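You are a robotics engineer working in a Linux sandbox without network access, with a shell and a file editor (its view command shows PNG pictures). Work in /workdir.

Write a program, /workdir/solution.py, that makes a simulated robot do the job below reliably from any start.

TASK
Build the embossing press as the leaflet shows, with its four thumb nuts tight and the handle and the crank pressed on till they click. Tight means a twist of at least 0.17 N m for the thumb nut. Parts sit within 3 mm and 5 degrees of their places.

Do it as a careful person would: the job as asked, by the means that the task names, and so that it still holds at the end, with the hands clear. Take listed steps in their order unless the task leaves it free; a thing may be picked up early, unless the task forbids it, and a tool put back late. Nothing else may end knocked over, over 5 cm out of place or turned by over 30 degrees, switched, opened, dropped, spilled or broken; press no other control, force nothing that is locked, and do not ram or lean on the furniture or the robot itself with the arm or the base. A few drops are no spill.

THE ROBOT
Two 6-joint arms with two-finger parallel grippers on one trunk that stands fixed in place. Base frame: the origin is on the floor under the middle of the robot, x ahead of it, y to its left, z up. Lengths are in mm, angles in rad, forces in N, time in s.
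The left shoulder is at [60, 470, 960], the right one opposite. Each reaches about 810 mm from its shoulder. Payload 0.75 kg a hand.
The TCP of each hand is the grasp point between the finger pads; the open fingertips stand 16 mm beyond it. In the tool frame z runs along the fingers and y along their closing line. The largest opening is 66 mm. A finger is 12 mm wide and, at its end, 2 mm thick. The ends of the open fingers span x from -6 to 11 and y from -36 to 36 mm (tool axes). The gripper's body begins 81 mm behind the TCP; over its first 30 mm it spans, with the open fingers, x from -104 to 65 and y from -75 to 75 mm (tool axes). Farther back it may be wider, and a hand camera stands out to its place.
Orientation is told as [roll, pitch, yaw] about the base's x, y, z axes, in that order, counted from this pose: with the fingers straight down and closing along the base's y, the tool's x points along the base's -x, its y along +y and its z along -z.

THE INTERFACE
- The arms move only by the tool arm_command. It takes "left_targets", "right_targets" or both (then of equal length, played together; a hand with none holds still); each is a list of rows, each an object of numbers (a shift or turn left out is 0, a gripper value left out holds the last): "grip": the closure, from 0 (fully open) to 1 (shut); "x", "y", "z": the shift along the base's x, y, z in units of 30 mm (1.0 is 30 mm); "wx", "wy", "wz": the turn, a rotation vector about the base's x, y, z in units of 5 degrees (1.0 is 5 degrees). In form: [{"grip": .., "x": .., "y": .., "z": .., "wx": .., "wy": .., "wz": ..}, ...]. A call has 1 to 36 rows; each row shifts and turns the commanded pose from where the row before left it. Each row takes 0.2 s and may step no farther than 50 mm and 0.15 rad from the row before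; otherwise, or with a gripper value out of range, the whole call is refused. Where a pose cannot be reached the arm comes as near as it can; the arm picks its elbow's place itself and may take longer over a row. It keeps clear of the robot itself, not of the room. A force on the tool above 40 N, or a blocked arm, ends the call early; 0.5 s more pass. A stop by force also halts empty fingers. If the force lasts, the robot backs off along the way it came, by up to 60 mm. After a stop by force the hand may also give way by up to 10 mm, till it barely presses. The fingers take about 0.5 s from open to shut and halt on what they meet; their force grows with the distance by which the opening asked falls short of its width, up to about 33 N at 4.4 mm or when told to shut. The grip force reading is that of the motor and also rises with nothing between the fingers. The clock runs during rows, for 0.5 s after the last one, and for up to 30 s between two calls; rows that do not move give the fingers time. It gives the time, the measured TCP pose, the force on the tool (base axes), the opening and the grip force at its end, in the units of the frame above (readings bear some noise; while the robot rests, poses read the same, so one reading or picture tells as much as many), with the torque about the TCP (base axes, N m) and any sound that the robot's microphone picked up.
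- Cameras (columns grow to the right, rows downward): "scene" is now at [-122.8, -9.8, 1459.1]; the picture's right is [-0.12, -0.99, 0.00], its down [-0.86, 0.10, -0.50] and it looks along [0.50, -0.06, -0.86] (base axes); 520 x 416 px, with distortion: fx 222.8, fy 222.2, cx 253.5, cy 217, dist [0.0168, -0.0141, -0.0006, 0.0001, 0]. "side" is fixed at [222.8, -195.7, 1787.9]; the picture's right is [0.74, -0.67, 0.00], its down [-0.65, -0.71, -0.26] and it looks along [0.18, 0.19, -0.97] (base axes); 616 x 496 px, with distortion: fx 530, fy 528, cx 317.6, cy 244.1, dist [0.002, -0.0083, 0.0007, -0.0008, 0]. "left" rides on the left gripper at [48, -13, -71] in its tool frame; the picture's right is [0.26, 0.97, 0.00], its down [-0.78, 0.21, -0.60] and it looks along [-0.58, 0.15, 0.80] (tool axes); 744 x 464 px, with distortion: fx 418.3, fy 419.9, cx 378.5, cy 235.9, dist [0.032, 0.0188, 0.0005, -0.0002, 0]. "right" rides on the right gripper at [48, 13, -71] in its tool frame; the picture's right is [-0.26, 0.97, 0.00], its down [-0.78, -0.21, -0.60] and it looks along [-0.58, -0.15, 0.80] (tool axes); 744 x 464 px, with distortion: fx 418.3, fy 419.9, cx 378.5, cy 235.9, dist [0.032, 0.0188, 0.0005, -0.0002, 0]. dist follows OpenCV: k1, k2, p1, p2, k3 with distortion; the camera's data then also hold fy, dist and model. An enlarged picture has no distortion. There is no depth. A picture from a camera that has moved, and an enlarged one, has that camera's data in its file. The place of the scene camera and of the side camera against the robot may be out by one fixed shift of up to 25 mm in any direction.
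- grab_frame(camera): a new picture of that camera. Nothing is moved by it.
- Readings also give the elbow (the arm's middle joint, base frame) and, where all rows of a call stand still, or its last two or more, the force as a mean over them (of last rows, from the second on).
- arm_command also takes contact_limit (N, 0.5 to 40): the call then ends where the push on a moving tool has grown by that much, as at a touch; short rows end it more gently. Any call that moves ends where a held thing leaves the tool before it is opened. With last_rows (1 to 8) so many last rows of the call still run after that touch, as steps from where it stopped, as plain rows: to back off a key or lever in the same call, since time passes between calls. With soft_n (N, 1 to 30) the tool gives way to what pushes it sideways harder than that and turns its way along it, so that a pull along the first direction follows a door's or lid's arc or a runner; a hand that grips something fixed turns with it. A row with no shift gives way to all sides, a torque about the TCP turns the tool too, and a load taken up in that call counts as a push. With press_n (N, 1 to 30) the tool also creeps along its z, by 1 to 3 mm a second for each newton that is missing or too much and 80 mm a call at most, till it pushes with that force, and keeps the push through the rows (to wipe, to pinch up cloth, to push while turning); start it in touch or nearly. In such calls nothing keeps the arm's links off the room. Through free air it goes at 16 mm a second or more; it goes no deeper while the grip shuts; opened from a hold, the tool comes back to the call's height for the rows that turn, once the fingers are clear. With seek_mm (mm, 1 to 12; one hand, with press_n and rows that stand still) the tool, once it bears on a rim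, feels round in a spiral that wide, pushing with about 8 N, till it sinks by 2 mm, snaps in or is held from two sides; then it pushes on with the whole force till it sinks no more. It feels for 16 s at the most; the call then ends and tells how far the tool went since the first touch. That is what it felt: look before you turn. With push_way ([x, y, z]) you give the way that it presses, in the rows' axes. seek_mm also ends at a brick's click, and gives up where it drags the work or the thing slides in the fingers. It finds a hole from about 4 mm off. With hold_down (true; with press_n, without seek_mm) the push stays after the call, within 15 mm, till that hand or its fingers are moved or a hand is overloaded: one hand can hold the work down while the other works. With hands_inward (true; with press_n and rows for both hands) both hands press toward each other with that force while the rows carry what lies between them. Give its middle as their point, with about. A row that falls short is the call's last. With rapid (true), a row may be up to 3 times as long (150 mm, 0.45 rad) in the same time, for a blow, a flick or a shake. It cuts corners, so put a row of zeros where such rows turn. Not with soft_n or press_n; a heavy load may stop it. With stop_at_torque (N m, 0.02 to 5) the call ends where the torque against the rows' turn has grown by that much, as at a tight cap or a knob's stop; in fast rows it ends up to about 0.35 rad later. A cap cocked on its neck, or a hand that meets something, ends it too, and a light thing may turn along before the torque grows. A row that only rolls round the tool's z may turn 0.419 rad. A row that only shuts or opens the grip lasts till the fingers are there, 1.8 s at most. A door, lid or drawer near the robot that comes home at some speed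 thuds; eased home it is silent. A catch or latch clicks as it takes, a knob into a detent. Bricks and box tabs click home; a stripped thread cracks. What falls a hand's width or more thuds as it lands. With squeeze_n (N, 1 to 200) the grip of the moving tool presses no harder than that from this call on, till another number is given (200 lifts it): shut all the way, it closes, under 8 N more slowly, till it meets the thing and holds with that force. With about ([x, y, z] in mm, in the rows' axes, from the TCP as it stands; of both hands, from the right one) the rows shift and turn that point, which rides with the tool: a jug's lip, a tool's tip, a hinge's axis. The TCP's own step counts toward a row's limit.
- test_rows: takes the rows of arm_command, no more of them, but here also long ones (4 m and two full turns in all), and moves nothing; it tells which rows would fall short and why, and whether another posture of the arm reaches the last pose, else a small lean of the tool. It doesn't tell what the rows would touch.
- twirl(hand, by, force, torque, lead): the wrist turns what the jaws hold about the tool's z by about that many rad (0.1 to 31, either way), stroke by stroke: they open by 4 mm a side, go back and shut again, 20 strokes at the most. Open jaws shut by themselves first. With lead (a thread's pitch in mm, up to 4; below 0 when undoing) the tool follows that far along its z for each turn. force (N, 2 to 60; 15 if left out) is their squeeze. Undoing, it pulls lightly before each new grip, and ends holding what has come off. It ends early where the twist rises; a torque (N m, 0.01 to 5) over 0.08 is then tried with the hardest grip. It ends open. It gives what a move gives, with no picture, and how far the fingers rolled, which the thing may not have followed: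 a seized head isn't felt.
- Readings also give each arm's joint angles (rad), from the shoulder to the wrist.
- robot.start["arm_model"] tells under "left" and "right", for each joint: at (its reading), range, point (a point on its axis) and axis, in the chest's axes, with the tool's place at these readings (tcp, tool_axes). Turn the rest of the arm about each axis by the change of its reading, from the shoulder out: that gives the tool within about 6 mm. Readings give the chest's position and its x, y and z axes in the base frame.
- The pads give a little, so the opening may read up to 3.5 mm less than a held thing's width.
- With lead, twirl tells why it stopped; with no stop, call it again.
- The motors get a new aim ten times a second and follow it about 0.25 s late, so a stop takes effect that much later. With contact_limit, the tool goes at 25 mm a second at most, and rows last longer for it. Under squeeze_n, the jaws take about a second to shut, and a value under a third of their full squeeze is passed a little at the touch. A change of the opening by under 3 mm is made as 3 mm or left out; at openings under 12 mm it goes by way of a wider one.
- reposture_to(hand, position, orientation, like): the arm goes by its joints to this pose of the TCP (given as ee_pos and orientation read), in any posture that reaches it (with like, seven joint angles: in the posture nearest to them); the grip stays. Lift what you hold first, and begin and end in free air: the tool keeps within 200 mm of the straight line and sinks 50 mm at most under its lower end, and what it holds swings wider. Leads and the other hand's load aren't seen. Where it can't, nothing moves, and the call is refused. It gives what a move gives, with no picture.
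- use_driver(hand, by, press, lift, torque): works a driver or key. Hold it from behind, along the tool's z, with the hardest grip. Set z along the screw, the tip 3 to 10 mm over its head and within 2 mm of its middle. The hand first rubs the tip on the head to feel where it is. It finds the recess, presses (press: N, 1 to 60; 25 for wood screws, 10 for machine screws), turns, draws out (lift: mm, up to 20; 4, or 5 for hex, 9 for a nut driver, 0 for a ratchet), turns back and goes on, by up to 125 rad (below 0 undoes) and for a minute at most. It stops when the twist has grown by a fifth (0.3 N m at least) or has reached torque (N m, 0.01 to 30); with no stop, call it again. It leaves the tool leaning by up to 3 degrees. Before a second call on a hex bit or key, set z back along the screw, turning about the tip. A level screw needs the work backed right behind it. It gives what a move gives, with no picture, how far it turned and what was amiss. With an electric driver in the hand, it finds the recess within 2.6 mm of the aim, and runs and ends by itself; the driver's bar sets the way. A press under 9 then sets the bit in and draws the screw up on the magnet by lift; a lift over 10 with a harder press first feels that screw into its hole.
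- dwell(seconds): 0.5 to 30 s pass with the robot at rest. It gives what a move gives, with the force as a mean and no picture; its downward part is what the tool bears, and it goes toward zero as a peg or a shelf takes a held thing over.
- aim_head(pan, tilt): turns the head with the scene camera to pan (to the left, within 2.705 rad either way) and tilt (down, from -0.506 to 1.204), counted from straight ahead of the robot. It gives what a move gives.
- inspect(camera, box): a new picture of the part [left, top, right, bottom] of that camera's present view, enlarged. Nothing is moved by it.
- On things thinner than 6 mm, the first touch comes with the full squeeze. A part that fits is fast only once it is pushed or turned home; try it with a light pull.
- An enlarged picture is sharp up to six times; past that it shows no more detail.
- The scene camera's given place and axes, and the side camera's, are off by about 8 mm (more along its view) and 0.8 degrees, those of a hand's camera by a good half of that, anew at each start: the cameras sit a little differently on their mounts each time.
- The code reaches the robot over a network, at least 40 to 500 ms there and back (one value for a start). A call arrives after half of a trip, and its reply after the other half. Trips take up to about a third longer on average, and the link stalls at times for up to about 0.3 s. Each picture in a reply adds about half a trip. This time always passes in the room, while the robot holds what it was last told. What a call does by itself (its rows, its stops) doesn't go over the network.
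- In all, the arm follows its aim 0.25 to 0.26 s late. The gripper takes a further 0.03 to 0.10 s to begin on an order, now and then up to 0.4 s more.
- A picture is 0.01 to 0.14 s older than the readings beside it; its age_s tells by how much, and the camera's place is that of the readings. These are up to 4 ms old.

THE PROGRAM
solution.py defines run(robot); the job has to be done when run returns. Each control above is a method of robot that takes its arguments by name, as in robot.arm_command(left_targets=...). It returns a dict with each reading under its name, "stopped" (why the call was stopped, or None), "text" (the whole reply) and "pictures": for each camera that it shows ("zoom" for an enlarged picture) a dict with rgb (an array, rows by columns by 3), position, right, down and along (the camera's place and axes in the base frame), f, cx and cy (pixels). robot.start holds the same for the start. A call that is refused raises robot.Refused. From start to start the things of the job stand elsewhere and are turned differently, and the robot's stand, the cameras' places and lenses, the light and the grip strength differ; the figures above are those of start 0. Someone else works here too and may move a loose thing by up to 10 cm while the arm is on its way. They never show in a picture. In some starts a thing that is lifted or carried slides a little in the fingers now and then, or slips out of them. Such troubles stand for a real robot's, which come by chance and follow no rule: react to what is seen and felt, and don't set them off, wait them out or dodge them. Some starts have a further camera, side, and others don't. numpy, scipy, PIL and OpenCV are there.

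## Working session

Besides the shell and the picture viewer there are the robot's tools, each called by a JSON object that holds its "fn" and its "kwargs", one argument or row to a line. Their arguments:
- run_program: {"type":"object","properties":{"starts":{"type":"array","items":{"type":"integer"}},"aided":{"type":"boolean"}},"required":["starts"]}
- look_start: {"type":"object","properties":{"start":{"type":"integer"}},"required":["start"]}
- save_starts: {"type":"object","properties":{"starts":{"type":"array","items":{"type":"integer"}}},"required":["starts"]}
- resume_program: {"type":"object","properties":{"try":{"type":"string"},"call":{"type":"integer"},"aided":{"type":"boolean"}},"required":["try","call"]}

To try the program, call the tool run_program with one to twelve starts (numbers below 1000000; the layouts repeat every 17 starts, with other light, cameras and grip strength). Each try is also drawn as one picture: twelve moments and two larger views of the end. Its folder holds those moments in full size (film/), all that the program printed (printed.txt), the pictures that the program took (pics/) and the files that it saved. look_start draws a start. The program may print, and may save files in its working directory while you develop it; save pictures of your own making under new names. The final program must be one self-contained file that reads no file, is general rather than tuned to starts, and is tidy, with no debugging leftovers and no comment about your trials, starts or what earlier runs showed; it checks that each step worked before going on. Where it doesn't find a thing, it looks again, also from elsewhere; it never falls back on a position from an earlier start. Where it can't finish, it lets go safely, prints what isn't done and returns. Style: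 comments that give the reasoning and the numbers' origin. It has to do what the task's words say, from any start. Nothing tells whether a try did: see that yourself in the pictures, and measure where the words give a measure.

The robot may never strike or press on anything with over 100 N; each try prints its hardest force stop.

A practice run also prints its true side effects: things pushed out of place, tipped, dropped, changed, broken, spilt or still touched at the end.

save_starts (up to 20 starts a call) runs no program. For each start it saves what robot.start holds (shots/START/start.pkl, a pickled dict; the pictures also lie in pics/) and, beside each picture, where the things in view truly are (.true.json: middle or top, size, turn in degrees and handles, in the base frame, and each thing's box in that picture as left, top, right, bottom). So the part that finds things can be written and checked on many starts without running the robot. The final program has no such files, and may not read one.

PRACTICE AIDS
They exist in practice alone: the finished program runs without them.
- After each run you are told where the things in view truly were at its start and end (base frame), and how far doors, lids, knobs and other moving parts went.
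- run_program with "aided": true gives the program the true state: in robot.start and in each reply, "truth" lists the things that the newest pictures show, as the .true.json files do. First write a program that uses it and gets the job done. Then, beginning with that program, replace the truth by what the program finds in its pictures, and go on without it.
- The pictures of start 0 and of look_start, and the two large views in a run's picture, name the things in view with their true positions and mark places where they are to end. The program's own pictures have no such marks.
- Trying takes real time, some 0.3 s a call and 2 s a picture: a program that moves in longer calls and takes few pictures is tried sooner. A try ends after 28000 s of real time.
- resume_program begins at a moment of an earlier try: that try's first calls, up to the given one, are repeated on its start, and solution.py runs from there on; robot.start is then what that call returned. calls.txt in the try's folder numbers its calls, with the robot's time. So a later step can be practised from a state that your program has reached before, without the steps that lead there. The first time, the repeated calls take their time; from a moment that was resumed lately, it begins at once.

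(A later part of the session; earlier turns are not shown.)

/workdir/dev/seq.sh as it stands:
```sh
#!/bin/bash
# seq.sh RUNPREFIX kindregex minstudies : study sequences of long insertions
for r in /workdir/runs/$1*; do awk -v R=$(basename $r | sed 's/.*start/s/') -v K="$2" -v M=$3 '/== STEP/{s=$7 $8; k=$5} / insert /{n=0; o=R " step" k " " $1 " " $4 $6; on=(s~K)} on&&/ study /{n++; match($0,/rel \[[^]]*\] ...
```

```bash
cd /workdir && cat src/l_fit.py
```

```text
# ----------------------------------------------------------------------------------------------
# Fitting a part. The fits have about 0.7 mm of play, so both hands' cameras watch: the holding
# hand's from behind the part, the other's from the side.
# ----------------------------------------------------------------------------------------------

OVERTRAVEL = 3.0        # the arm gives about 1 mm a newton, so this is a light push
# Turns in which a part may also go in: a roller in any, and a feed plate as far as its pins' play allows.
ROLLS = [turn(X * angle * DEG) for angle in (0, -20, 20, -40, 40, -60, 60)]
ENTRIES = {"steel roller": ROLLS, "brass roller": ROLLS,
           "feed plate": [half @ turn(X * angle * DEG) for half in HALF_TURNS for angle in (0, -4, 4)]}

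# Long parts rock in the fingers when one end snags, this far from their middle, so the arm doesn't feel it.
ROCKING = {"steel roller": 54, "brass roller": 54, "bridge": STUD_X}


class Seat:
    """Where a part belongs: at an offset from one guide, or midway between two. It comes in against
    the way, meets the guides at the entry height, hugs one side of them if told to, and is let go
    short of home, by up to the slack more."""

    def __init__(self, kind, guides, offset, entry, short=0.0, slack=2.8, way=Z, facing=ORIGIN, hug=ORIGIN):
        self.kind, self.guides, self.offset, self.entry = kind, guides, np.array(offset, float), entry
        self.short, self.slack, self.way, self.facing, self.hug = short, slack, way, facing, hug
        self.part, self.snaps = None, kind in ("handle", "crank")

    def at(self, height):
        mouths = np.array([apply(guide.T, self.offset + self.way * self.entry) for guide in self.guides])
        along = mouths[-1] - mouths[0] + 1e-3 * self.guides[0].T[:3, 0]
        return flat_pose(*mouths.mean(0), np.arctan2(along[1], along[0])) @ pose(self.way * (height - self.entry))

    @property
    def outward(self):
        return self.at(0)[:3, :3] @ self.way

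    @property
    def hover(self):
        """A height at which the part is clear of the whole press."""
        bottom = apply(self.at(0), corners_of(SHAPES[self.kind]))[:, 2].min()
        return 14 + (TABLE + STUD_TOP - bottom if self.way is Z else self.entry + 6)

    @property
    def height(self):
        return (self.part.T - self.at(0))[:3, 3] @ self.outward

    @property
    def aside(self):
        return norm(np.cross((self.part.T - self.at(0))[:3, 3], self.outward))

    @property
    def tilt(self):
        if "roller" in self.kind:
            return abs(self.part.T[2, 0])
        return np.arccos(min(self.part.T[:3, :3] @ self.way @ self.outward, 1))

    @property
    def lagging_end(self):
        """The height of the part's higher end."""
        return self.height + ROCKING.get(self.kind, 0) * self.tilt

    def astray(self, T):
        """How far the part's holes and guiding edges, some way out from its middle, are beside those of pose T."""
        keys = 0.7 * corners_of(self.part.solids) * (1 - self.way) * (self.way is Z)
        return norm(np.cross(apply(T, keys) - apply(self.part.T, keys), self.outward)).max()


class Fitter(Bench):
    def study(self, arm, seat, *moves):
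        """Look at the seat and its part with both hands' cameras. Tells whether the part was seen."""
        landmarks = [part for part in self.parts if part.holder is self.base and part.kind in ("frame", "bridge")]
        marks = [mark for mark in dict.fromkeys([self.base, *landmarks, *seat.guides]) if mark is not seat.part]
        for mark in marks:
            self.belief.unsettle(mark, NUDGED / (4 if mark in (self.base, *seat.guides) else 16))
        self.belief.unsettle(seat.part, moves[0])
        region = np.r_[seat.part.corners, apply(seat.at(seat.entry / 2), corners_of(seat.part.solids))]
        views, anchored = [arm.other.camera.look(region, 25), arm.camera.look(region, 35)], False
        for mark in marks:
            anchored |= self.see(views, mark, *[STILL, SHOVED][:2 - anchored], mover=self.base)
        if not anchored:
            self.check_base(arm.other, STILL, SHOVED)
        return self.see(views, seat.part, STILL, *moves[1:])

    def stand_by(self, arm, seat, tools, anew=False):
        """Bring the other hand's camera to bear on the seat, clear of the poses that this arm will take."""
        arm.busy = True
        self.watch(arm.other, seat.at(seat.entry)[:3, 3], [seat.part, *seat.guides],
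                   seat.at(0)[:3, :3] @ seat.facing, arm.postures(np.array(tools))[0], anew)
        arm.busy = False

    def insert(self, arm, seat, turned):
        part, beside = seat.part, np.eye(4)

        def goal(height):
            return seat.at(height) @ beside @ pose(seat.hug * (height < seat.entry - 8)) @ turned @ inv(part.local)

        def astray(height):
            return seat.astray(goal(height) @ part.local)

        def look():
            if not self.study(arm, seat, *SLIPS):
                raise Trouble(f"the {part.kind} doesn't show in the fingers")

        def centre(height, within):
            """Each move ends about 0.6 mm off at random, so it is repeated till one ends well."""
            for _ in range(6 if height > seat.entry else 2):
                arm.slide(goal(height), pitch=5)
                if astray(height) < within and arm.miss(goal(height)) < 0.8 + within:
                    break

        def stand_by(anew):
            self.stand_by(arm, seat, [goal(seat.entry), goal(0), backed(goal(0), 60)], anew)
            look()

        self.travel(arm, goal(seat.hover))
        stand_by(anew=False)
        if hand_room(self.obstacles(part), goal(seat.short), arm.opening + 2) < -4:
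            raise Trouble(f"the {part.kind} has slid in the fingers")
        if seat.hover > seat.entry + 20:
            centre(seat.hover - 6, 1.5)
            centre(seat.entry + 8, 1.5)
            look()
        height, end, riddles = seat.entry + 3.5, seat.short or -OVERTRAVEL, 0
        for attempt in range(12):
            if attempt in (4, 8):       # one camera judges poorly how far away things are
                stand_by(anew=True)
            centre(height, 0.6)
            look()
            if astray(height) > 0.8 and height > seat.entry:
                centre(height, 0.6)
            # A snag shows as a lag of the arm. Further in, rubbing adds to that, and a stretched arm lags by itself.
            for height in np.r_[np.arange(height - 9, end + 2, -12), end]:
                arm.slide(goal(height), pitch=2.5, free=False)
                if part.kind in ROCKING and height > seat.entry - 10:
                    look()
                if seat.lagging_end > height + (3 if seat.height > seat.entry - 4 else 6.5) + attempt / 3:
                    break
            look()
            drops_home = attempt > 1 and not seat.snaps and seat.lagging_end < min(seat.entry - 5, 7)
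            if seat.height < seat.short + seat.slack or drops_home:
                return
            # If it snags although it looks centred, the pictures mislead: feel round in a widening spiral.
            riddles += astray(height) < 1.1
            beside = pose(rot(seat.way * 2.4 * riddles) @ Y * 0.55 * np.sqrt(max(riddles - 1, 0)))
            height = seat.height + 3.5
            arm.slide(shifted(arm.T, 3.5 * seat.outward), pitch=2.5, free=False)
        raise Trouble(f"the {part.kind} doesn't go in")

    def sits(self, arm, seat, *moves):
        """Whether the part, which has been let go at its seat, is in it."""
        if not self.study(arm, seat, *moves):
            self.lose(seat.part)
        highest, steepest = (seat.entry - 1.5, 8 * DEG) if seat.snaps else (1.5, 4 * DEG)
        return -8 < seat.height < highest and seat.tilt < steepest and seat.aside < 2.5

    def mount(self, seat):
        """Bring a part into its seat, from wherever an earlier attempt has left it."""
        self.find_lost("base")
        if seat.part and seat.part.holder not in self.arms and seat.aside < 10:
            arm = min(self.arms, key=lambda a: norm(a.chain.shoulder - seat.at(0)[:3, 3]))
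            if seat.part.holder is not self.base:       # it fell right over its seat
                self.belief.put(seat.part, seat.at(0), NUDGED, self.base)
            seat.part.lost = False
            self.look_down(arm, seat.part.middle, 220, self.chance.uniform(-1, 1))
            self.stand_by(arm, seat, [arm.T])
            with suppress(Trouble):
                if self.sits(arm, seat, SLIPS[0], spread(1, 4, 5, 3), spread(4, seat.entry / 2, 10, 8)):
                    return
        self.find_lost(seat.kind)
        parts = [arm.held for arm in self.arms if arm.held] or [seat.part]
        if parts == [None]:
            parts = [part for part in self.of_kind(seat.kind) if part.holder is None]
        likes = ENTRIES.get(seat.kind) or LIKE.get(seat.kind, [np.eye(4)])
        goals = [Halt(seat.at(seat.short) @ like, seat.outward * (seat.hover - seat.short), spare=2) for like in likes]
        arm, halt = self.fetch(parts, goals)
        seat.part = arm.held
        self.insert(arm, seat, likes[goals.index(halt)])
        self.belief.put(seat.part, seat.at(seat.height * seat.snaps), spread(0.6, 0.2, 0.3, 0.8), self.base)
        self.let_go(arm)
        if not self.sits(arm, seat, SLIPS[0] * 9 * seat.snaps, spread(1, 4, 5, 3)):
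            raise Trouble(f"the {seat.kind} doesn't sit")

    def recover(self):
        """After a setback: take the strain off, note a part that has fallen, and draw the hands clear."""
        for arm in self.arms:
            part, has_turned = arm.held, arm.grip_changed
            arm.busy, arm.width = False, arm.opening
            if part and arm.opening < 4:
                self.belief.put(part, part.T, SHOVED)
                part.lost, arm.held = True, None
            with suppress(Trouble):
                arm.relax()
                if arm.held:
                    on_shaft = part.kind == "crank" and norm(apply(inv(self.base.T), part.T[:3, 3]) - (92, 0, 44)) < 12
                    self.lift(arm, self.base.T[:3, 0] if on_shaft else Z)
                    if has_turned or not self.glance(arm.camera, part, *SLIPS):
                        self.set_aside(arm)
                elif arm.opening < WIDEST - 5:
                    self.let_go(arm)

    def persist(self, step, *arguments):
        for self.setbacks in range(8):
            with suppress(Trouble):
                return step(*arguments)
            self.recover()
        return step(*arguments)
```

```bash
cd /workdir && cat src/f_arm.py src/m_job.py
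```

```text
# ----------------------------------------------------------------------------------------------
# The arms.
# ----------------------------------------------------------------------------------------------

# A joint stops this far (rad) short of its aim, and sags by this much for each mm that its load
# stands out. Both come from comparing aims with readings; the rest is learnt move by move.
FRICTION = np.array([2.7, 13.2, 7.6, 3.0, 3.8, 2.5]) / 1e3
SAG = np.array([0, 4.3, 2.8, 3.0, 1.0, 0]) / 1e5
SCATTER = np.array([1.3, 3.0, 4.5, 2.0, 3.5, 2.5]) / 1e3
STIFFNESS = np.array([50, 265, 190, 55, 37, 9.5]) * 1e3      # N mm a rad, from the joints' lag under load
ROW_UNITS = np.array([30, 30, 30, 5 * DEG, 5 * DEG, 5 * DEG])
WIDEST, FULL_SQUEEZE = 66.0, 200


class Trouble(Exception):
    """A step didn't work out; whoever asked for it may try another way."""


class NoWay(Trouble):
    """A move wasn't begun, for lack of reach or room."""


class Refused(Trouble):
    """The robot didn't take a call."""


class Arm:
    """One arm. Postures q are in the terms of the readings; poses T are true ones.

    The filter's unknowns are the joints' zero errors, the error of the arm's stand, and the
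    rounding of the present readings.
    """

    holder = None

    def __init__(self, robot, name, belief):
        self.robot, self.name, self.belief, self.other = robot, name, belief, None
        self.side = 1 if name == "left" else -1
        self.chain = Chain(robot.start["arm_model"][name], robot.start["chest position"])
        self.zeros, self.rounding, self.stand = np.zeros(6), np.zeros(6), np.eye(4)
        # The task gives 2 to 6 degrees at the tool; pictures show that most of it is in the wrist.
        belief.add(self, np.diag(np.r_[[0.012] * 3, [0.04] * 3, [5] * 3, [0.008] * 3, [0] * 6] ** 2))
        self.q, self.squeeze, self.busy, self.clicks = self.chain.at, None, False, 0
        self.held, self.width = None, 0.0       # the part in the fingers, and their opening on it
        self.read(robot.start)
        self.lose_aim()

    def pose_at(self, q):
        return self.stand @ self.chain.pose(q + self.zeros + self.rounding)

    def postures(self, T, like=None):
        """The postures that put the tool at these poses, and the room that each has."""
        return self.chain.solve(inv(self.stand) @ T, self.zeros + self.rounding, like)

    def reaches(self, T, room=0.03):
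        return self.postures(T)[1].min() > room

    def motion(self, point):
        joints = np.kron(np.eye(2), self.stand[:3, :3]) @ self.chain.jacobian(self.q + self.zeros)
        joints = lever(point - self.T[:3, 3]) @ joints
        return np.c_[joints, lever(point - self.chain.shoulder), joints]

    def correct(self, change):
        self.zeros, self.rounding = self.zeros + change[:6], self.rounding + change[12:]
        shoulder = pose(self.chain.shoulder)
        self.stand = stepped(shoulder, change[6:12]) @ inv(shoulder) @ self.stand
        self.T = self.pose_at(self.q)

    def read(self, reply):
        axes = Rotation.from_euler("xyz", reply[self.name + "_orientation"]).as_matrix() @ DOWN
        q = np.array(reply[self.name + "_joint angles"])[MOVING]
        # The pose is given more finely than the angles, so they are trimmed to it.
        miss = step_between(self.chain.pose(q), pose(reply[self.name + "_ee_pos"], axes))
        q = q + np.clip(np.linalg.lstsq(self.chain.jacobian(q), miss, rcond=None)[0], -0.01, 0.01)
        moved = np.abs(q - self.q)
        if moved.max() > 3e-4:
            # Encoder steps are 1.5 mrad; what the links flex by changes slowly with the posture.
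            self.rounding = np.zeros(6)
            self.belief.forget(self.slot[12:], np.eye(6) * 0.0007 ** 2)
            self.belief.loosen(self.slot[:6], np.eye(6) * 0.0012 ** 2 * min(norm(moved), 1))
        self.q, self.T = q, self.pose_at(q)
        self.opening = reply[self.name + "_gripper_width"]
        self.force = np.array(reply[self.name + "_ft_force"])
        self.twist = np.array(reply[self.name + "_wrist_torque"]) @ -axes[:, 2]
        self.reply = reply

    def sag(self, q):
        T, points, axes = self.chain.links(q)
        loads = np.array([points[4]] * 3 + [T[:3, 3]] * 3)
        return SAG * np.cross(axes, loads - points)[:, 2]

    def lose_aim(self):
        self.aim, self.aligned = self.chain.pose(self.q), False
        self.bias, self.bias_doubt = np.zeros(6), 9 * SCATTER ** 2

    def reposture(self, q):
        aim = self.chain.pose(q + self.sag(q))
        position, angles = aim[:3, 3].round(1), Rotation.from_matrix(aim[:3, :3] @ DOWN).as_euler("xyz").round(3)
        self.call("reposture_to", hand=self.name, position=position.tolist(), orientation=angles.tolist(),
                  like=np.insert(q, 2, 0).tolist())
        self.aim = pose(position, Rotation.from_euler("xyz", angles).as_matrix() @ DOWN)
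        self.bias, self.bias_doubt, self.aligned = np.zeros(6), 4 * SCATTER ** 2, True

    def align(self):
        """Rows count from the commanded pose, which no reading tells; a move by the joints sets it anew."""
        with suppress(Refused):     # too near to things; it then waits for another time
            self.reposture(self.q)

    def call(self, control, **arguments):
        try:
            self.read(getattr(self.robot, control)(**arguments))
        except self.robot.Refused as refusal:
            raise Refused(f"the {self.name} arm refused: {refusal}") from None
        self.other.read(self.reply)
        sounds = " ".join(line for line in self.reply["text"].splitlines() if line.startswith("heard"))
        self.clicks += "click" in sounds or "snap" in sounds
        if self.reply["stopped"]:
            for arm in (self, self.other):      # a stop makes the measured poses the commanded ones
                arm.lose_aim()
            raise Trouble(self.reply["stopped"])
        if self.grip_changed:
            raise Trouble(f"the {self.held.kind} has turned in the fingers or left them")

    @property
    def grip_changed(self):
        return self.held is not None and abs(self.opening - self.width) > 2.5

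    def send(self, aims, opening=None, **options):
        """Play rows that lead through these aims of the joints."""
        rows, reached, aim = [], [], self.aim
        for q in aims:
            whole = step_between(aim, self.chain.pose(q))
            count = int(max(norm(whole[:3]) / 48, norm(whole[3:]) / 0.145) / (3 if "rapid" in options else 1)) + 1
            step = np.r_[np.round(whole[:3] / count, 1), np.round(whole[3:] / count, 4)]    # as the robot rounds
            for _ in range(count):
                aim = stepped(aim, step)
                reached.append(aim)
                rows.append(dict(zip(("x", "y", "z", "wx", "wy", "wz"), (step / ROW_UNITS).tolist())))
        if opening is not None:
            rows[0]["grip"] = float(np.clip(1 - opening / WIDEST, 0, 1))
        for first in range(0, len(rows), 36):
            self.call("arm_command", **{self.name + "_targets": rows[first:first + 36]}, **options)
            self.aim = reached[first:first + 36][-1]

    def play(self, path, free=True, push=ORIGIN, **options):
        """Follow postures, aiming ahead by each joint's friction and by its lag under the push (N).
        A joint that isn't to move is aimed at the middle of its dead band, where friction holds it."""
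        path = np.array([self.q] * 3 + list(path))
        ways = np.clip((path[3:] - path[:-3]) / 0.002, -1, 1)
        ways = np.where(np.abs(path[3:] - path[2:-1]) > 0.002, np.sign(path[3:] - path[2:-1]), ways)
        self.send([q + self.sag(q) + self.bias + way * FRICTION + push @ self.chain.jacobian(q)[:3] / STIFFNESS
                   for q, way in zip(path[3:], ways)], **options)
        if free:        # what is left over in free air is the arm's own error
            self.bias_doubt += SCATTER ** 2 * (0.1 + 3 * min(norm(path[-1] - path[0]), 1))
            gain = np.abs(ways[-1]) * self.bias_doubt / (self.bias_doubt + SCATTER ** 2)
            self.bias = np.clip(self.bias + gain * (path[-1] - self.q), -0.03, 0.03)
            self.bias_doubt *= 1 - gain
            self.aligned &= np.abs(self.bias).max() < 0.02      # more than friction explains

    def follow(self, path, opening):
        """Play a long way. Rows don't tell how the forearm is to roll where the wrist passes through
        straight, so that stretch is gone by the joints."""
        wrist = np.array([self.q, *path])[:, 4]
        bent = np.r_[0, np.flatnonzero(np.abs(wrist) > 0.2), len(path)]
        done = 0
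        for before, after in zip(bent, bent[1:]):
            if wrist[before] * wrist[after] < 0:
                self.keep_to(path[done:before] or [self.q], opening)
                done = after - 1
                try:
                    self.reposture(path[done])
                except Refused:
                    self.keep_to(path[before:after], opening)
        self.keep_to(path[done:], opening)

    def keep_to(self, path, opening):
        self.play(path, opening=opening)
        if np.abs(self.q - path[-1]).max() > 0.7:
            self.lose_aim()
            self.align()
            raise Trouble(f"the {self.name} arm has left its way")

    def relax(self):
        self.play([self.q], free=False)

    def line(self, start, goal, pitch=12.0, room=0.0):
        """Postures along the straight way from a posture to a pose, about pitch mm apart; None if out of reach."""
        T = self.pose_at(start)
        whole = step_between(T, goal)
        count = int(max(norm(whole[:3]), 200 * norm(whole[3:])) / pitch) + 1
        path, rooms = self.postures(np.array([stepped(T, whole * i / count) for i in range(count + 1)]), start)
        return list(path[1:]) if rooms[1:].min() > room and np.abs(np.diff(path, axis=0)).max() < 1 else None

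    def slide(self, goal, pitch=12.0, **options):
        path = self.line(self.q, goal, pitch, room=-0.1)
        if path is None:
            raise NoWay(f"the {self.name} arm doesn't reach")
        self.play(path, **options)

    def miss(self, goal):
        """How far off the tool is, in mm; a turn counts as it shows 40 mm from the TCP."""
        step = step_between(self.T, goal)
        return max(norm(step[:3] * (1, 1, 0.7)), 40 * norm(step[3:]))

    def settle(self, goal, within, tries=5):
        for _ in range(tries):
            if self.miss(goal) < within:
                break
            self.slide(goal)

    def grip(self, opening, squeeze=None):
        options = {} if squeeze in (None, self.squeeze) else {"squeeze_n": squeeze}
        self.squeeze = squeeze or self.squeeze
        row = {"grip": float(np.clip(1 - opening / WIDEST, 0, 1))}
        self.call("arm_command", **{self.name + "_targets": [row, row]}, **options)


# ----------------------------------------------------------------------------------------------
# The job.
# ----------------------------------------------------------------------------------------------

BRIDGE_TOP, THREAD_START, LEAD = 97.0, 102.7, 1.0      # a nut slides down to the thread, then takes 5.7 turns
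TIGHT = 0.27            # N m over the twist of a running nut: the task's 0.17, and the reading's error twice
RUNNING_SQUEEZE = 15    # N; the fingers slip round a nut at about 0.2 N m with it
NUT_STEP = 7.5 * DEG
WRIST_ON_AXIS = -1.0    # degrees of lean that put the wrist over the pads, so that only the last joint turns


def pokes(opening, yaws):
    """Tool poses with the fingertips on a face whose normal is z; leaning, their lower corner is at its origin."""
    return [Grasp(ORIGIN, opening, yaw, lean, cost=abs(lean) / 4, pad=np.array([PAD[0] - np.clip(lean / 2, -5, 5), 0, TIP]))
            for yaw in yaws for lean in range(-50, 51, 5)]


class Job(Fitter):
    def stroke(self, seat):
        """The arm that can turn a nut furthest at one go, and its tool's poses for that in the seat's axes."""
        turns = np.array([turn(-Z * NUT_STEP * k) for k in range(96)])
        obstacles, strokes = self.obstacles(seat.part), []
        for arm, lean in itertools.product(self.arms, (WRIST_ON_AXIS, -8, 8, -16, 16, -24, 24, -32, 32, -40, 40)):
            tools = turns @ Grasp((0, 0, 6.5 + abs(lean) / 15), 0, 0, lean).T
            q, room = arm.postures(np.array([seat.at(-6), seat.at(30)])[:, None] @ tools)
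            good = (room.min(0) > 0.15) & (np.abs(np.diff(q[0], axis=0, prepend=q[0, :1])).max(1) < 0.5)
            for k in np.flatnonzero(good):
                good[k] = hand_room(obstacles, seat.at(-5) @ tools[k], 33) > 0.5
            for run in np.split(np.arange(96), np.flatnonzero(~good)):
                if len(run) > 8:
                    strokes.append((len(run) - abs(lean) / 2 + 4 * self.setbacks * self.chance.random(), arm, tools[run[1:]]))
        if not strokes:
            raise Trouble("no arm can turn the nut")
        return max(strokes, key=lambda stroke: stroke[0])[1:]

    def screw_down(self, seat):
        """Run the nut down with a light grip till it stops, then turn it on in small steps with the
        full grip till the wrist's torque shows that it is tight."""
        if self.setbacks:
            self.mount(seat)
        nut, (arm, tools) = seat.part, self.stroke(seat)
        self.travel(arm, within_reach(arm, self.standoff(arm, seat.at(seat.height) @ tools[0])), WIDEST)
        self.stand_by(arm, seat, seat.at(0) @ tools[::4])
        self.sits(arm, seat, SLIPS[0])
        running, snug = [], False
        for _ in range(6 + int(400 / len(tools))):
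            start = seat.at(max(seat.height, BRIDGE_TOP - THREAD_START))
            arm.slide(start @ tools[0], pitch=5, opening=35)
            arm.settle(start @ tools[0], 0.8)
            arm.grip(0, FULL_SQUEEZE if snug else RUNNING_SQUEEZE)
            if not 20 < arm.opening < 26:
                raise Trouble("the fingers missed the nut")
            angles = np.arange(1, 20) * 2 * DEG if snug else np.arange(2, len(tools), 2) * NUT_STEP
            path = arm.postures(np.array([start @ flat_pose(0, 0, -LEAD * a / (2 * np.pi), -a) @ tools[0] for a in angles]), arm.q)[0]
            width, proving, tight = arm.opening, snug, False
            is_near = seat.height - LEAD * angles[-1] / (2 * np.pi) < BRIDGE_TOP - THREAD_START + 0.6
            for piece in np.array_split(np.arange(len(path)), len(path) if proving else is_near * len(path) // 3 + 1):
                arm.play(path[piece], free=False, rapid=True)
                running += [arm.twist][:len(running) < 10]
                twist = arm.twist - np.clip(np.median(running), -0.05, 0.1)
                tight, snug = proving and twist > TIGHT, twist > 0.1 or arm.opening > width + 0.6
                if tight or (snug and not proving) or arm.opening < 20:
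                    break
            arm.relax()
            arm.grip(35)
            height = max(seat.height - LEAD * angles[piece[-1]] / (2 * np.pi), BRIDGE_TOP - THREAD_START)
            nut.local = shifted(nut.local, Z * (height - seat.height))
            snug |= height == BRIDGE_TOP - THREAD_START and not proving
            if tight:
                self.let_go(arm)
                self.sits(arm, seat, SLIPS[0], spread(0.2, 3, 1, 1))
                if seat.height < BRIDGE_TOP - THREAD_START + 1.5:
                    return
                raise Trouble("the nut binds before it is down")
            arm.play([*path[:piece[-1]][::-1], arm.postures(start @ tools[0], arm.q)[0]], rapid=True)
            self.glance(arm.other.camera, self.base, NUDGED, SHOVED)
        raise Trouble("the nut doesn't get tight")

    def poke_for(self, arms, face, grasps, shun=()):
        """The best arm and pose to press on a face with, clear of the given balls."""
        obstacles, off = self.obstacles(), face @ pose(4 * Z)
        costs = self.holding_costs(np.array([face, face @ pose(25 * Z)]), np.array([g.T for g in grasps]), self.liking(grasps))
        for side, index in zip(*np.unravel_index(np.argsort(costs, axis=None), costs.shape)):
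            arm, grasp = self.arms[side], grasps[index]
            if (arm in arms and costs[side, index] < np.inf and hand_room(obstacles, off @ grasp.T, grasp.width) > 2.5
                    and all(apart(balls(arm, arm.postures(face @ grasp.T)[0]), other) > 20 for other in shun)):
                return arm, grasp
        raise Trouble("no hand can press there")

    def press(self, arm, part, face, grasp, forces):
        """Set the fingertips on a face of the part, and press ever harder till it clicks."""
        self.travel(arm, self.standoff(arm, part.T @ face @ grasp.T), WIDEST)
        views = [arm.camera.look()]
        self.see(views, self.base, NUDGED, SHOVED)
        self.see(views, part, SLIPS[0])
        arm.grip(grasp.width, FULL_SQUEEZE)
        clicks, face = arm.clicks, part.T @ face
        arm.slide(face @ pose(12 * Z) @ grasp.T, pitch=6)
        arm.settle(face @ pose(5 * Z) @ grasp.T, 1)
        arm.slide(face @ pose(-Z) @ grasp.T, pitch=2, free=False)
        q = arm.postures(face @ pose(-2 * Z) @ grasp.T, arm.q)[0]
        for force in forces:
            if arm.clicks == clicks and norm(arm.force) < 35:       # at 40 N the robot backs off
                arm.play([q], free=False, push=-force * face[:3, 2])

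    def ease_off(self, arm):
        arm.relax()
        arm.slide(within_reach(arm, self.standoff(arm, arm.T)), pitch=6, free=False)
        arm.grip(WIDEST)

    def snap_on(self, seat, face, grasps, clicks, bridge):
        """Mount the handle or the crank and press it home. A level push would shift the press, so
        the other hand holds that down meanwhile."""
        def clicked():
            return sum(arm.clicks for arm in self.arms) > clicks

        self.mount(seat)
        if clicked():
            return
        arm, grasp = self.poke_for(self.arms, seat.part.T @ face, grasps)
        other = arm.other
        if seat.way is X:
            top, shun = pose((-15, 0, 8)), [balls(arm, arm.postures(seat.part.T @ face @ grasp.T)[0])]
            self.press(other, bridge, top, self.poke_for([other], bridge.T @ top, pokes(0, range(0, 360, 15)), shun)[1], (8, 15, 22))
            other.busy = True
        self.press(arm, seat.part, face, grasp, range(3, 37, 3))        # the task gives 5 to 25 N
        self.ease_off(arm)
        if other.busy:
            other.busy = False
            self.ease_off(other)
        self.belief.unsettle(self.base, NUDGED)
        self.belief.unsettle(seat.part, SLIPS[1] / 4)
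        if not clicked():
            raise Trouble(f"the {seat.kind} doesn't click")

    def steps(self):
        """The leaflet's steps in their order; each is named before it is done."""
        def mounted(*seats):
            for seat in seats:
                self.persist(self.mount, seat)
            return [seat.part for seat in seats]

        def in_frames(kind, z, short):
            """They hug the outer side, since a roller doesn't fit between two that stand inward.
            Over a roller they are let go short, where the inner finger would meet it."""
            return mounted(*[Seat(kind, [frame], Z * z, FRAME_HEIGHT - z, short, hug=1.8 * side * X)
                             for side, frame in zip(SIDES, frames)])

        def on_base(kind, places, z, top, **options):
            return [Seat(kind, [self.base], (x, y, z), top - z, **options) for x, y in places]

        yield "the base"
        self.survey()
        for step in (self.calibrate, self.clear_bench, self.set_base):
            self.persist(step)
        yield "the side frames"
        frames = mounted(*on_base("frame", [(a * STUD_X, 0) for a in SIDES], PLATE_TOP, STUD_TOP))
        for roller_, z, short in (("steel roller", SILL, 0), ("brass roller", SILL + BLOCK_HEIGHT, 2.5)):
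            yield f"the {roller_} with its blocks"
            mounted(Seat(roller_, in_frames("block", z, short), (-0.3, 0, AXLE), 19, facing=Y))  # its body comes first
        yield "the pads"
        in_frames("pad", SILL + 2 * BLOCK_HEIGHT, short=4)
        yield "the guard and the feed plates"
        mounted(*on_base("guard", [(GUARD_X + 0.5, 0)], PLATE_TOP, PIN_TOP))
        mounted(*on_base("feed plate", [(0, b * FEED_Y) for b in SIDES], PLATE_TOP, PIN_TOP, short=2))
        yield "the bridge"
        bridge, = mounted(*on_base("bridge", [(0, 0)], PLATE_TOP + FRAME_HEIGHT, STUD_TOP))
        yield "the thumb nuts"
        for seat in on_base("nut", [(a * STUD_X, a * b * STUD_Y) for b, a in PAIRS], THREAD_START, STUD_TOP):    # crosswise
            mounted(seat)
            self.persist(self.screw_down, seat)
        yield "the crank"
        self.persist(self.snap_on, Seat("crank", self.of_kind("steel roller"), X * 85, 14, slack=7, way=X, facing=Z),
                     pose(X * 20.2, rot(Y * np.pi / 2)), pokes(0, range(0, 360, 15)), sum(a.clicks for a in self.arms), bridge)
        yield "the handle"
        self.persist(self.snap_on, Seat("handle", [bridge], Z * 8, 6.5, slack=4),
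                     pose(Z * 31), pokes(36, (90, 270)), sum(a.clicks for a in self.arms), bridge)

    def finish(self):
        """Set down what a hand still holds, and take both hands away."""
        self.recover()
        for arm in self.arms:
            with suppress(Trouble):
                if arm.held:
                    obstacles, grip = self.obstacles(arm.held), inv(arm.held.local)
                    spots = self.spots(arm.held) + self.homes[arm.held]
                    self.put_down(arm, max(spots, key=lambda s: arm.reaches(s.poses @ grip) * 50
                                           + hand_room(obstacles, s.T @ grip, arm.opening + 8)).T)
            with suppress(Trouble):
                self.park(arm)


def run(robot):
    job, doing = Job(robot), None
    try:
        for doing in job.steps():
            print("next:", doing)
        print("The press is built.")
    except Trouble as trouble:
        print(f"Not done: {doing} and all that follows in the leaflet, because {trouble}.")
    finally:
        job.finish()
```

```bash
cd /workdir && dev/seq.sh 045 frame 6 400 | cut -c1-420 | head -30; cat src/b_shapes.py | head -90
```

```text
s1 step3 [109 left22 .1,.8,-.2|104 1.4,1.7,-.2|94 -.1,.2,-.1|97 -.3,1.3,.2|22 -.1,1.3,.3|31 .0,1.4,.2|21 .5,-.3,-.2|23 -.4,1.1,-.2|20 .4,-.3,-.3|26 .0,2.5,.4|5 .2,-.2,-.1|7 .1,1.3,-.1|4 .4,-.3,-.4|6 .2,.8,-.1|2
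s1 step4 [199 left30 -.3,-.2,.1|97 .5,1.1,-.3|24 .4,-.5,.0|27 .6,.3,.0|24 .2,-.9,.2|27 1.1,.6,.0|25 -.1,-.1,-.1|28 .7,-.6,.0|24 .1,.3,-.2|28 .1,-.8,.2|23 .4,.4,-.2|28 .3,.5,.0|23 .0,-.2,.1|27 .5,-.9,-.0|22 .8,.4,.3|27 1.3,.7,-.1|21 .1,-.9,.1|23 -.0,.4,-.1|21 -.1,.0,-.1|23 -.1,.4,-.1|20 -.1,-.5,-.2|26 .2,.5,-.3|21 -.1,-1.0,-.0|25 -.1 !
s1 step4 [305 left33 .9,.7,.2|99 .2,.2,.1|92 -.1,1.5,-.0|100 .8,1.3,-.1|93 -.1,.7,.1|96 1.4,.9,-.3|82 .1,.1,-.1|86 .1,.6,.1|81 .6,.2,.2|86 1.7,1.3,.0|81 .2,-.1,.1|85 1.1,1.0,-.1|81 1.2,.7,-.0|85 1.6,1.2,-.3|80 .8,-.5,-.2|82 1.0,1.1,-.0|81 .0,1.0,-.1|85 .8,.8,-.0|81 .1,-.6,-.0|83 .0,1.0,.2|82 -.3,-.7,-.1|85 -.5,-.8,.1|80 .0,.8,.4|88 .6,1.2,-. !
s1 step4 [425 left37 .2,1.3,-.1|100 -.3,-.5,.0|92 -1.1,-.3,.2|94 .1,3.1,-.0|94 .1,-.1,-.1|96 1.0,4.3,-.1|94 -.5,-1.2,.0|97 .1,1.3,-.0|95 -.3,1.4,.2|100 .6,.6,-.3|-0
s12 step4 [109 left1 .5,-.1,.2|97 .2,.8,.3|58 -.2,-.5,.3|61 .1,.2,-.1|46 .9,.7,-.1|54 .3,.4,.0|43 -.6,-.6,.3|45 -.1,.8,.1|2
s13 step3 [65 left2 -.9,.3,.0|98 .8,-.0,-.1|73 .8,-.1,.0|79 .9,-.0,.1|73 .9,-.1,.0|78 .9,.1,.1|73 .5,-.1,-.1|78 .7,.1,-.1|73 .7,-.1,-.0|78 .9,.2,.1|73 -.6,.0,-.0|76 .4,.6,.8|-0
s13 step4 [144 left15 .1,.0,-.0|99 .7,.8,.3|73 -.7,-.5,-.2|76 .4,1.1,-.2|73 .3,-.5,.1|76 .7,1.1,.1|73 .4,.2,.1|79 .5,.6,.1|-0
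s3 step3 [145 left1 -.2,.2,.2|98 .4,.7,.3|93 -.0,.9,.1|97 .3,.8,.2|72 .1,.6,-.1|78 .3,.7,.2|72 .2,.6,-.1|75 .2,.8,.0|72 -.6,-.9,.0|75 .3,.6,.1|72 -.3,-.9,-.1|75 .3,.5,.1|72 .2,.1,.1|76 .4,.8,.2|72 -.3,-.9,-.2|76 .2,.8,.0|72 .1,-.8,.2|76 .3,.8,.2|73 -.0,-.8,-.2|76 .3,.6,.1|72 .1,-.5,-.0|76 .2,.5,.2|73 .1,-.6,-.0|76 .2,.0,.2|73 !
s4 step4 [154 left22 -.2,1.3,.3|104 -.2,.7,-.0|92 -.5,.2,-.2|95 -.1,.6,-.0|19 -.3,.3,-.1|25 1.1,.9,-.0|18 -.4,-.7,-.0|20 -.3,-.0,-.2|16 -.2,-.5,.4|24 .8,.8,.2|14 .3,-.6,.1|16 1.1,.8,.0|5 -.5,-.7,.0|8 .9,-.1,-.0|5 .9,.5,.1|12 .9,.6,.0|4 -.5,-.9,-.0|8 -.2,.0,-.1|0
s6 step3 [101 left0 -.2,.1,-.0|96 .5,.7,.1|73 .4,-.3,.2|75 .6,1.2,-.1|25 -.4,.3,.1|28 .4,1.4,.2|24 -.1,.1,.0|28 .0,.7,.1|12 .5,-.7,.3|17 .0,.6,.1|11 .3,-.9,-.1|14 .3,.5,-.1|11 .8,.2,.1|15 .1,.7,.1|3 .2,-.4,.2|8 .4,-.2,.3|1
s9 step4 [150 left23 .0,.3,-.1|96 -.1,2.3,-.0|94 .9,-.2,.2|97 .6,1.2,.3|72 .6,-.4,-.2|75 .9,1.3,.1|61 .0,-.0,.2|64 -.6,1.2,.4|59 .7,-.1,-.3|62 -.1,.5,.1|58 .5,.1,-.1|61 -.4,1.2,-.0|57 -.1,-.2,.1|60 -.5,1.2,.1|56 -.5,1.0,-.0|61 .4,.7,.0|54 -.4,-.0,.0|57 .5,.5,.1|53 -.3,1.0,.1|58 -.6,-.2,.0|50 -.3,-.3,.4|56 -.5,-.3,.1|49 .6,.8,.2|54 .9,1.


# ----------------------------------------------------------------------------------------------
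# The kit. Sizes (mm) were measured on the parts in enlarged pictures. Every part's own axes are
# those it has in the press: x along the rollers toward the crank, z up, the origin under its
# middle (rollers and crank: on the axis).
# ----------------------------------------------------------------------------------------------

SIDES = (-1, 1)
PAIRS = list(itertools.product(SIDES, SIDES))
ORIGIN = np.zeros(3)
STUD_X, STUD_Y, STUD_TOP = 66.0, 26.0, 110.0
PLATE_TOP, PIN_TOP = 16.0, 26.3
FEED_X, FEED_Y, GUARD_X, GUARD_Y = 36.0, 39.0, -88.2, 28.0
FRAME_HEIGHT, SILL, BLOCK_HEIGHT, AXLE = 73.0, 6.0, 28.0, 22.3
TRAY_FLOOR = 6.0


def guide_lips(height, colour):
    return [box((a * 8.7, a * 11.6), (b * 12.5, b * 17), (0, height), colour, pitch=1.5) for a, b in PAIRS]


def roller(colour, radius, end):
    return [rod(X, ORIGIN, (-54, 54), radius, colour), rod(X, ORIGIN, (-80, -54), 5, "steel"),
            rod(X, ORIGIN, (54, end), 5, "steel"), rod(X, ORIGIN, (-88, -80), 15, "white")]


def tray(*holders):
    return joined(box((-155, 155), (-130, 130), (0, TRAY_FLOOR), "wood", pitch=5),
                  *[box((a * 151, a * 155), (-130, 130), (TRAY_FLOOR, 10), "wood", pitch=4) for a in SIDES],
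                  *[box((-151, 151), (b * 126, b * 130), (TRAY_FLOOR, 10), "wood", pitch=4) for b in SIDES], *holders)


SHAPES = {
    "base": joined(
        box((-102, 84), (-62, 62), (2, PLATE_TOP), "teal", 2.0, pitch=3), box((-80, 60), (-40, 40), (0, 2), "teal", pitch=80),
        *[rod(Z, (a * STUD_X, b * STUD_Y, 0), (PLATE_TOP, STUD_TOP), 2.5, "steel", (0, 0.8), pitch=3)
          for a, b in PAIRS],
        *[rod(Z, (a * FEED_X, b * FEED_Y, 0), (PLATE_TOP, PIN_TOP), 2.3, "steel", (0, 0.8)) for a, b in PAIRS],
        *[rod(Z, (GUARD_X, b * GUARD_Y, 0), (PLATE_TOP, PIN_TOP), 2.3, "steel", (0, 0.8)) for b in SIDES]),
    "frame": joined(
        *[box((-8, 8), (b * 13.2, b * 36), (0, FRAME_HEIGHT), "teal", 0.05, [(0, b * STUD_Y, 3.3)]) for b in SIDES],
        box((-8, 8), (-13.2, 13.2), (0, SILL), "teal", 0.05)),
    "block": joined(
        box((-11.6, 11.6), (-5.6, 5.6), (0, 17.3), "bronze", pitch=1.5),
        *[box((-11.6, 11.6), (b * 5.6, b * 12.5), (0, BLOCK_HEIGHT), "bronze", pitch=1.5) for b in SIDES],
        *guide_lips(BLOCK_HEIGHT, "bronze")),
    "pad": joined(box((-11.6, 11.6), (-12.5, 12.5), (0, 10), "black", pitch=1.5), *guide_lips(10, "black")),
    "steel roller": joined(*roller("steel", 13.5, 83), rod(X, ORIGIN, (83, 99), 4, "steel", (0, 1))),
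    "brass roller": joined(*roller("brass", 13.2, 80)),
    "guard": joined(
        box((-8.5, -5.5), (-20.5, 20.5), (0, 76), "red", 0.6),
        box((-5.5, 8.5), (-20.5, 20.5), (74, 76), "red", 0.6),
        *[box((-5.5, 8.5), (b * 18.5, b * 20.5), (0, 74), "red", 0.6) for b in SIDES],
        *[rod(Z, (-0.5, b * GUARD_Y, 0), (0, 14), 7, "red", bore=3.3) for b in SIDES]),
    "feed plate": joined(
        box((-50, 50), (-22, 22), (31, 41), "white", 1.0),
        *[rod(Z, (a * FEED_X, 0, 0), (0, 31), 7, "white", bore=3.3) for a in SIDES]),
    "bridge": joined(
        box((-52, 52), (-22, 22), (0, 8), "teal", holes=[(a * 30, 0, 3.4) for a in SIDES]),
        *[box((a * 52, a * 78), (-36, 36), (0, 8), "teal", holes=[(a * STUD_X, b * STUD_Y, 3.5) for b in SIDES])
          for a in SIDES]),
    "nut": joined(rod(Z, ORIGIN, (4, 14), 12.2, "yellow", bore=3.3, pitch=1.5), rod(Z, ORIGIN, (0, 4), 6, "yellow")),
    "handle": joined(
        box((-38.2, 38.2), (-7, 7), (21.3, 31), "black", 2.5),
        *[box((a * 22.2, a * 37.8), (-7, 7), (0, 23.3), "black", 1.2) for a in SIDES],
        *[rod(Z, (a * 30, 0, 0), (-6.5, 0), 2.8, "black", (0.3, 0)) for a in SIDES]),
    "crank": joined(
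        rod(X, ORIGIN, (0, 14.2), 8, "black", bore=4.3),
        box((14.2, 20.2), (-7.8, 7.8), (-41, 8), "black", 2),
        rod(X, (0, 0, -33), (20.2, 44.2), 7.8, "red", (0, 2.3))),
    "tray": tray(),
    "small parts' tray": tray(*[box((x - 6, x + 6), (b * 3.5 - 93, b * 8.5 - 93), (TRAY_FLOOR, 13), "wood")
                                for x in (68, 128) for b in SIDES]),
    "leaflet": placed([box((0, 3), (-210, 210), (0, 310), "white", pitch=8)], turn(Y * 32 * DEG)),
    "table": [box((0, 700), (-400, 400), (-25, 0), "steel", pitch=8)],     # its origin is on the near edge
}
KIT = {"frame": 2, "guard": 1, "bridge": 1, "feed plate": 2, "brass roller": 1, "steel roller": 1, "crank": 1,
       "block": 4, "nut": 4, "handle": 1, "pad": 2}       # tall and plain ones first, as they hide the others

# Which of a part's directions can be up when it lies by itself; the first are those in which it is laid out.
RESTS = {"frame": [Z, X, Y, -Z], "block": [Z, -Z, X, Y], "pad": [Z, X, Y], "nut": [Z, -Z, X],
         "crank": [Y, -Y, (0.92, 0, 0.4)], "guard": [Z, X, -X, (0, 0.98, 0.2), (0, -0.98, 0.2)],
         "feed plate": [Z, -Z, (0, 0.9, 0.42)], "handle": [Y, Z, -Z]}
# The turns after which a part is as before.
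HALF_TURNS = [np.eye(4), turn(Z * np.pi)]
LIKE = {"tray": HALF_TURNS, "frame": HALF_TURNS, "block": HALF_TURNS, "pad": HALF_TURNS, "feed plate": HALF_TURNS,
        "bridge": HALF_TURNS, "handle": HALF_TURNS, "nut": [turn(Z * k * np.pi / 6) for k in range(12)]}
```

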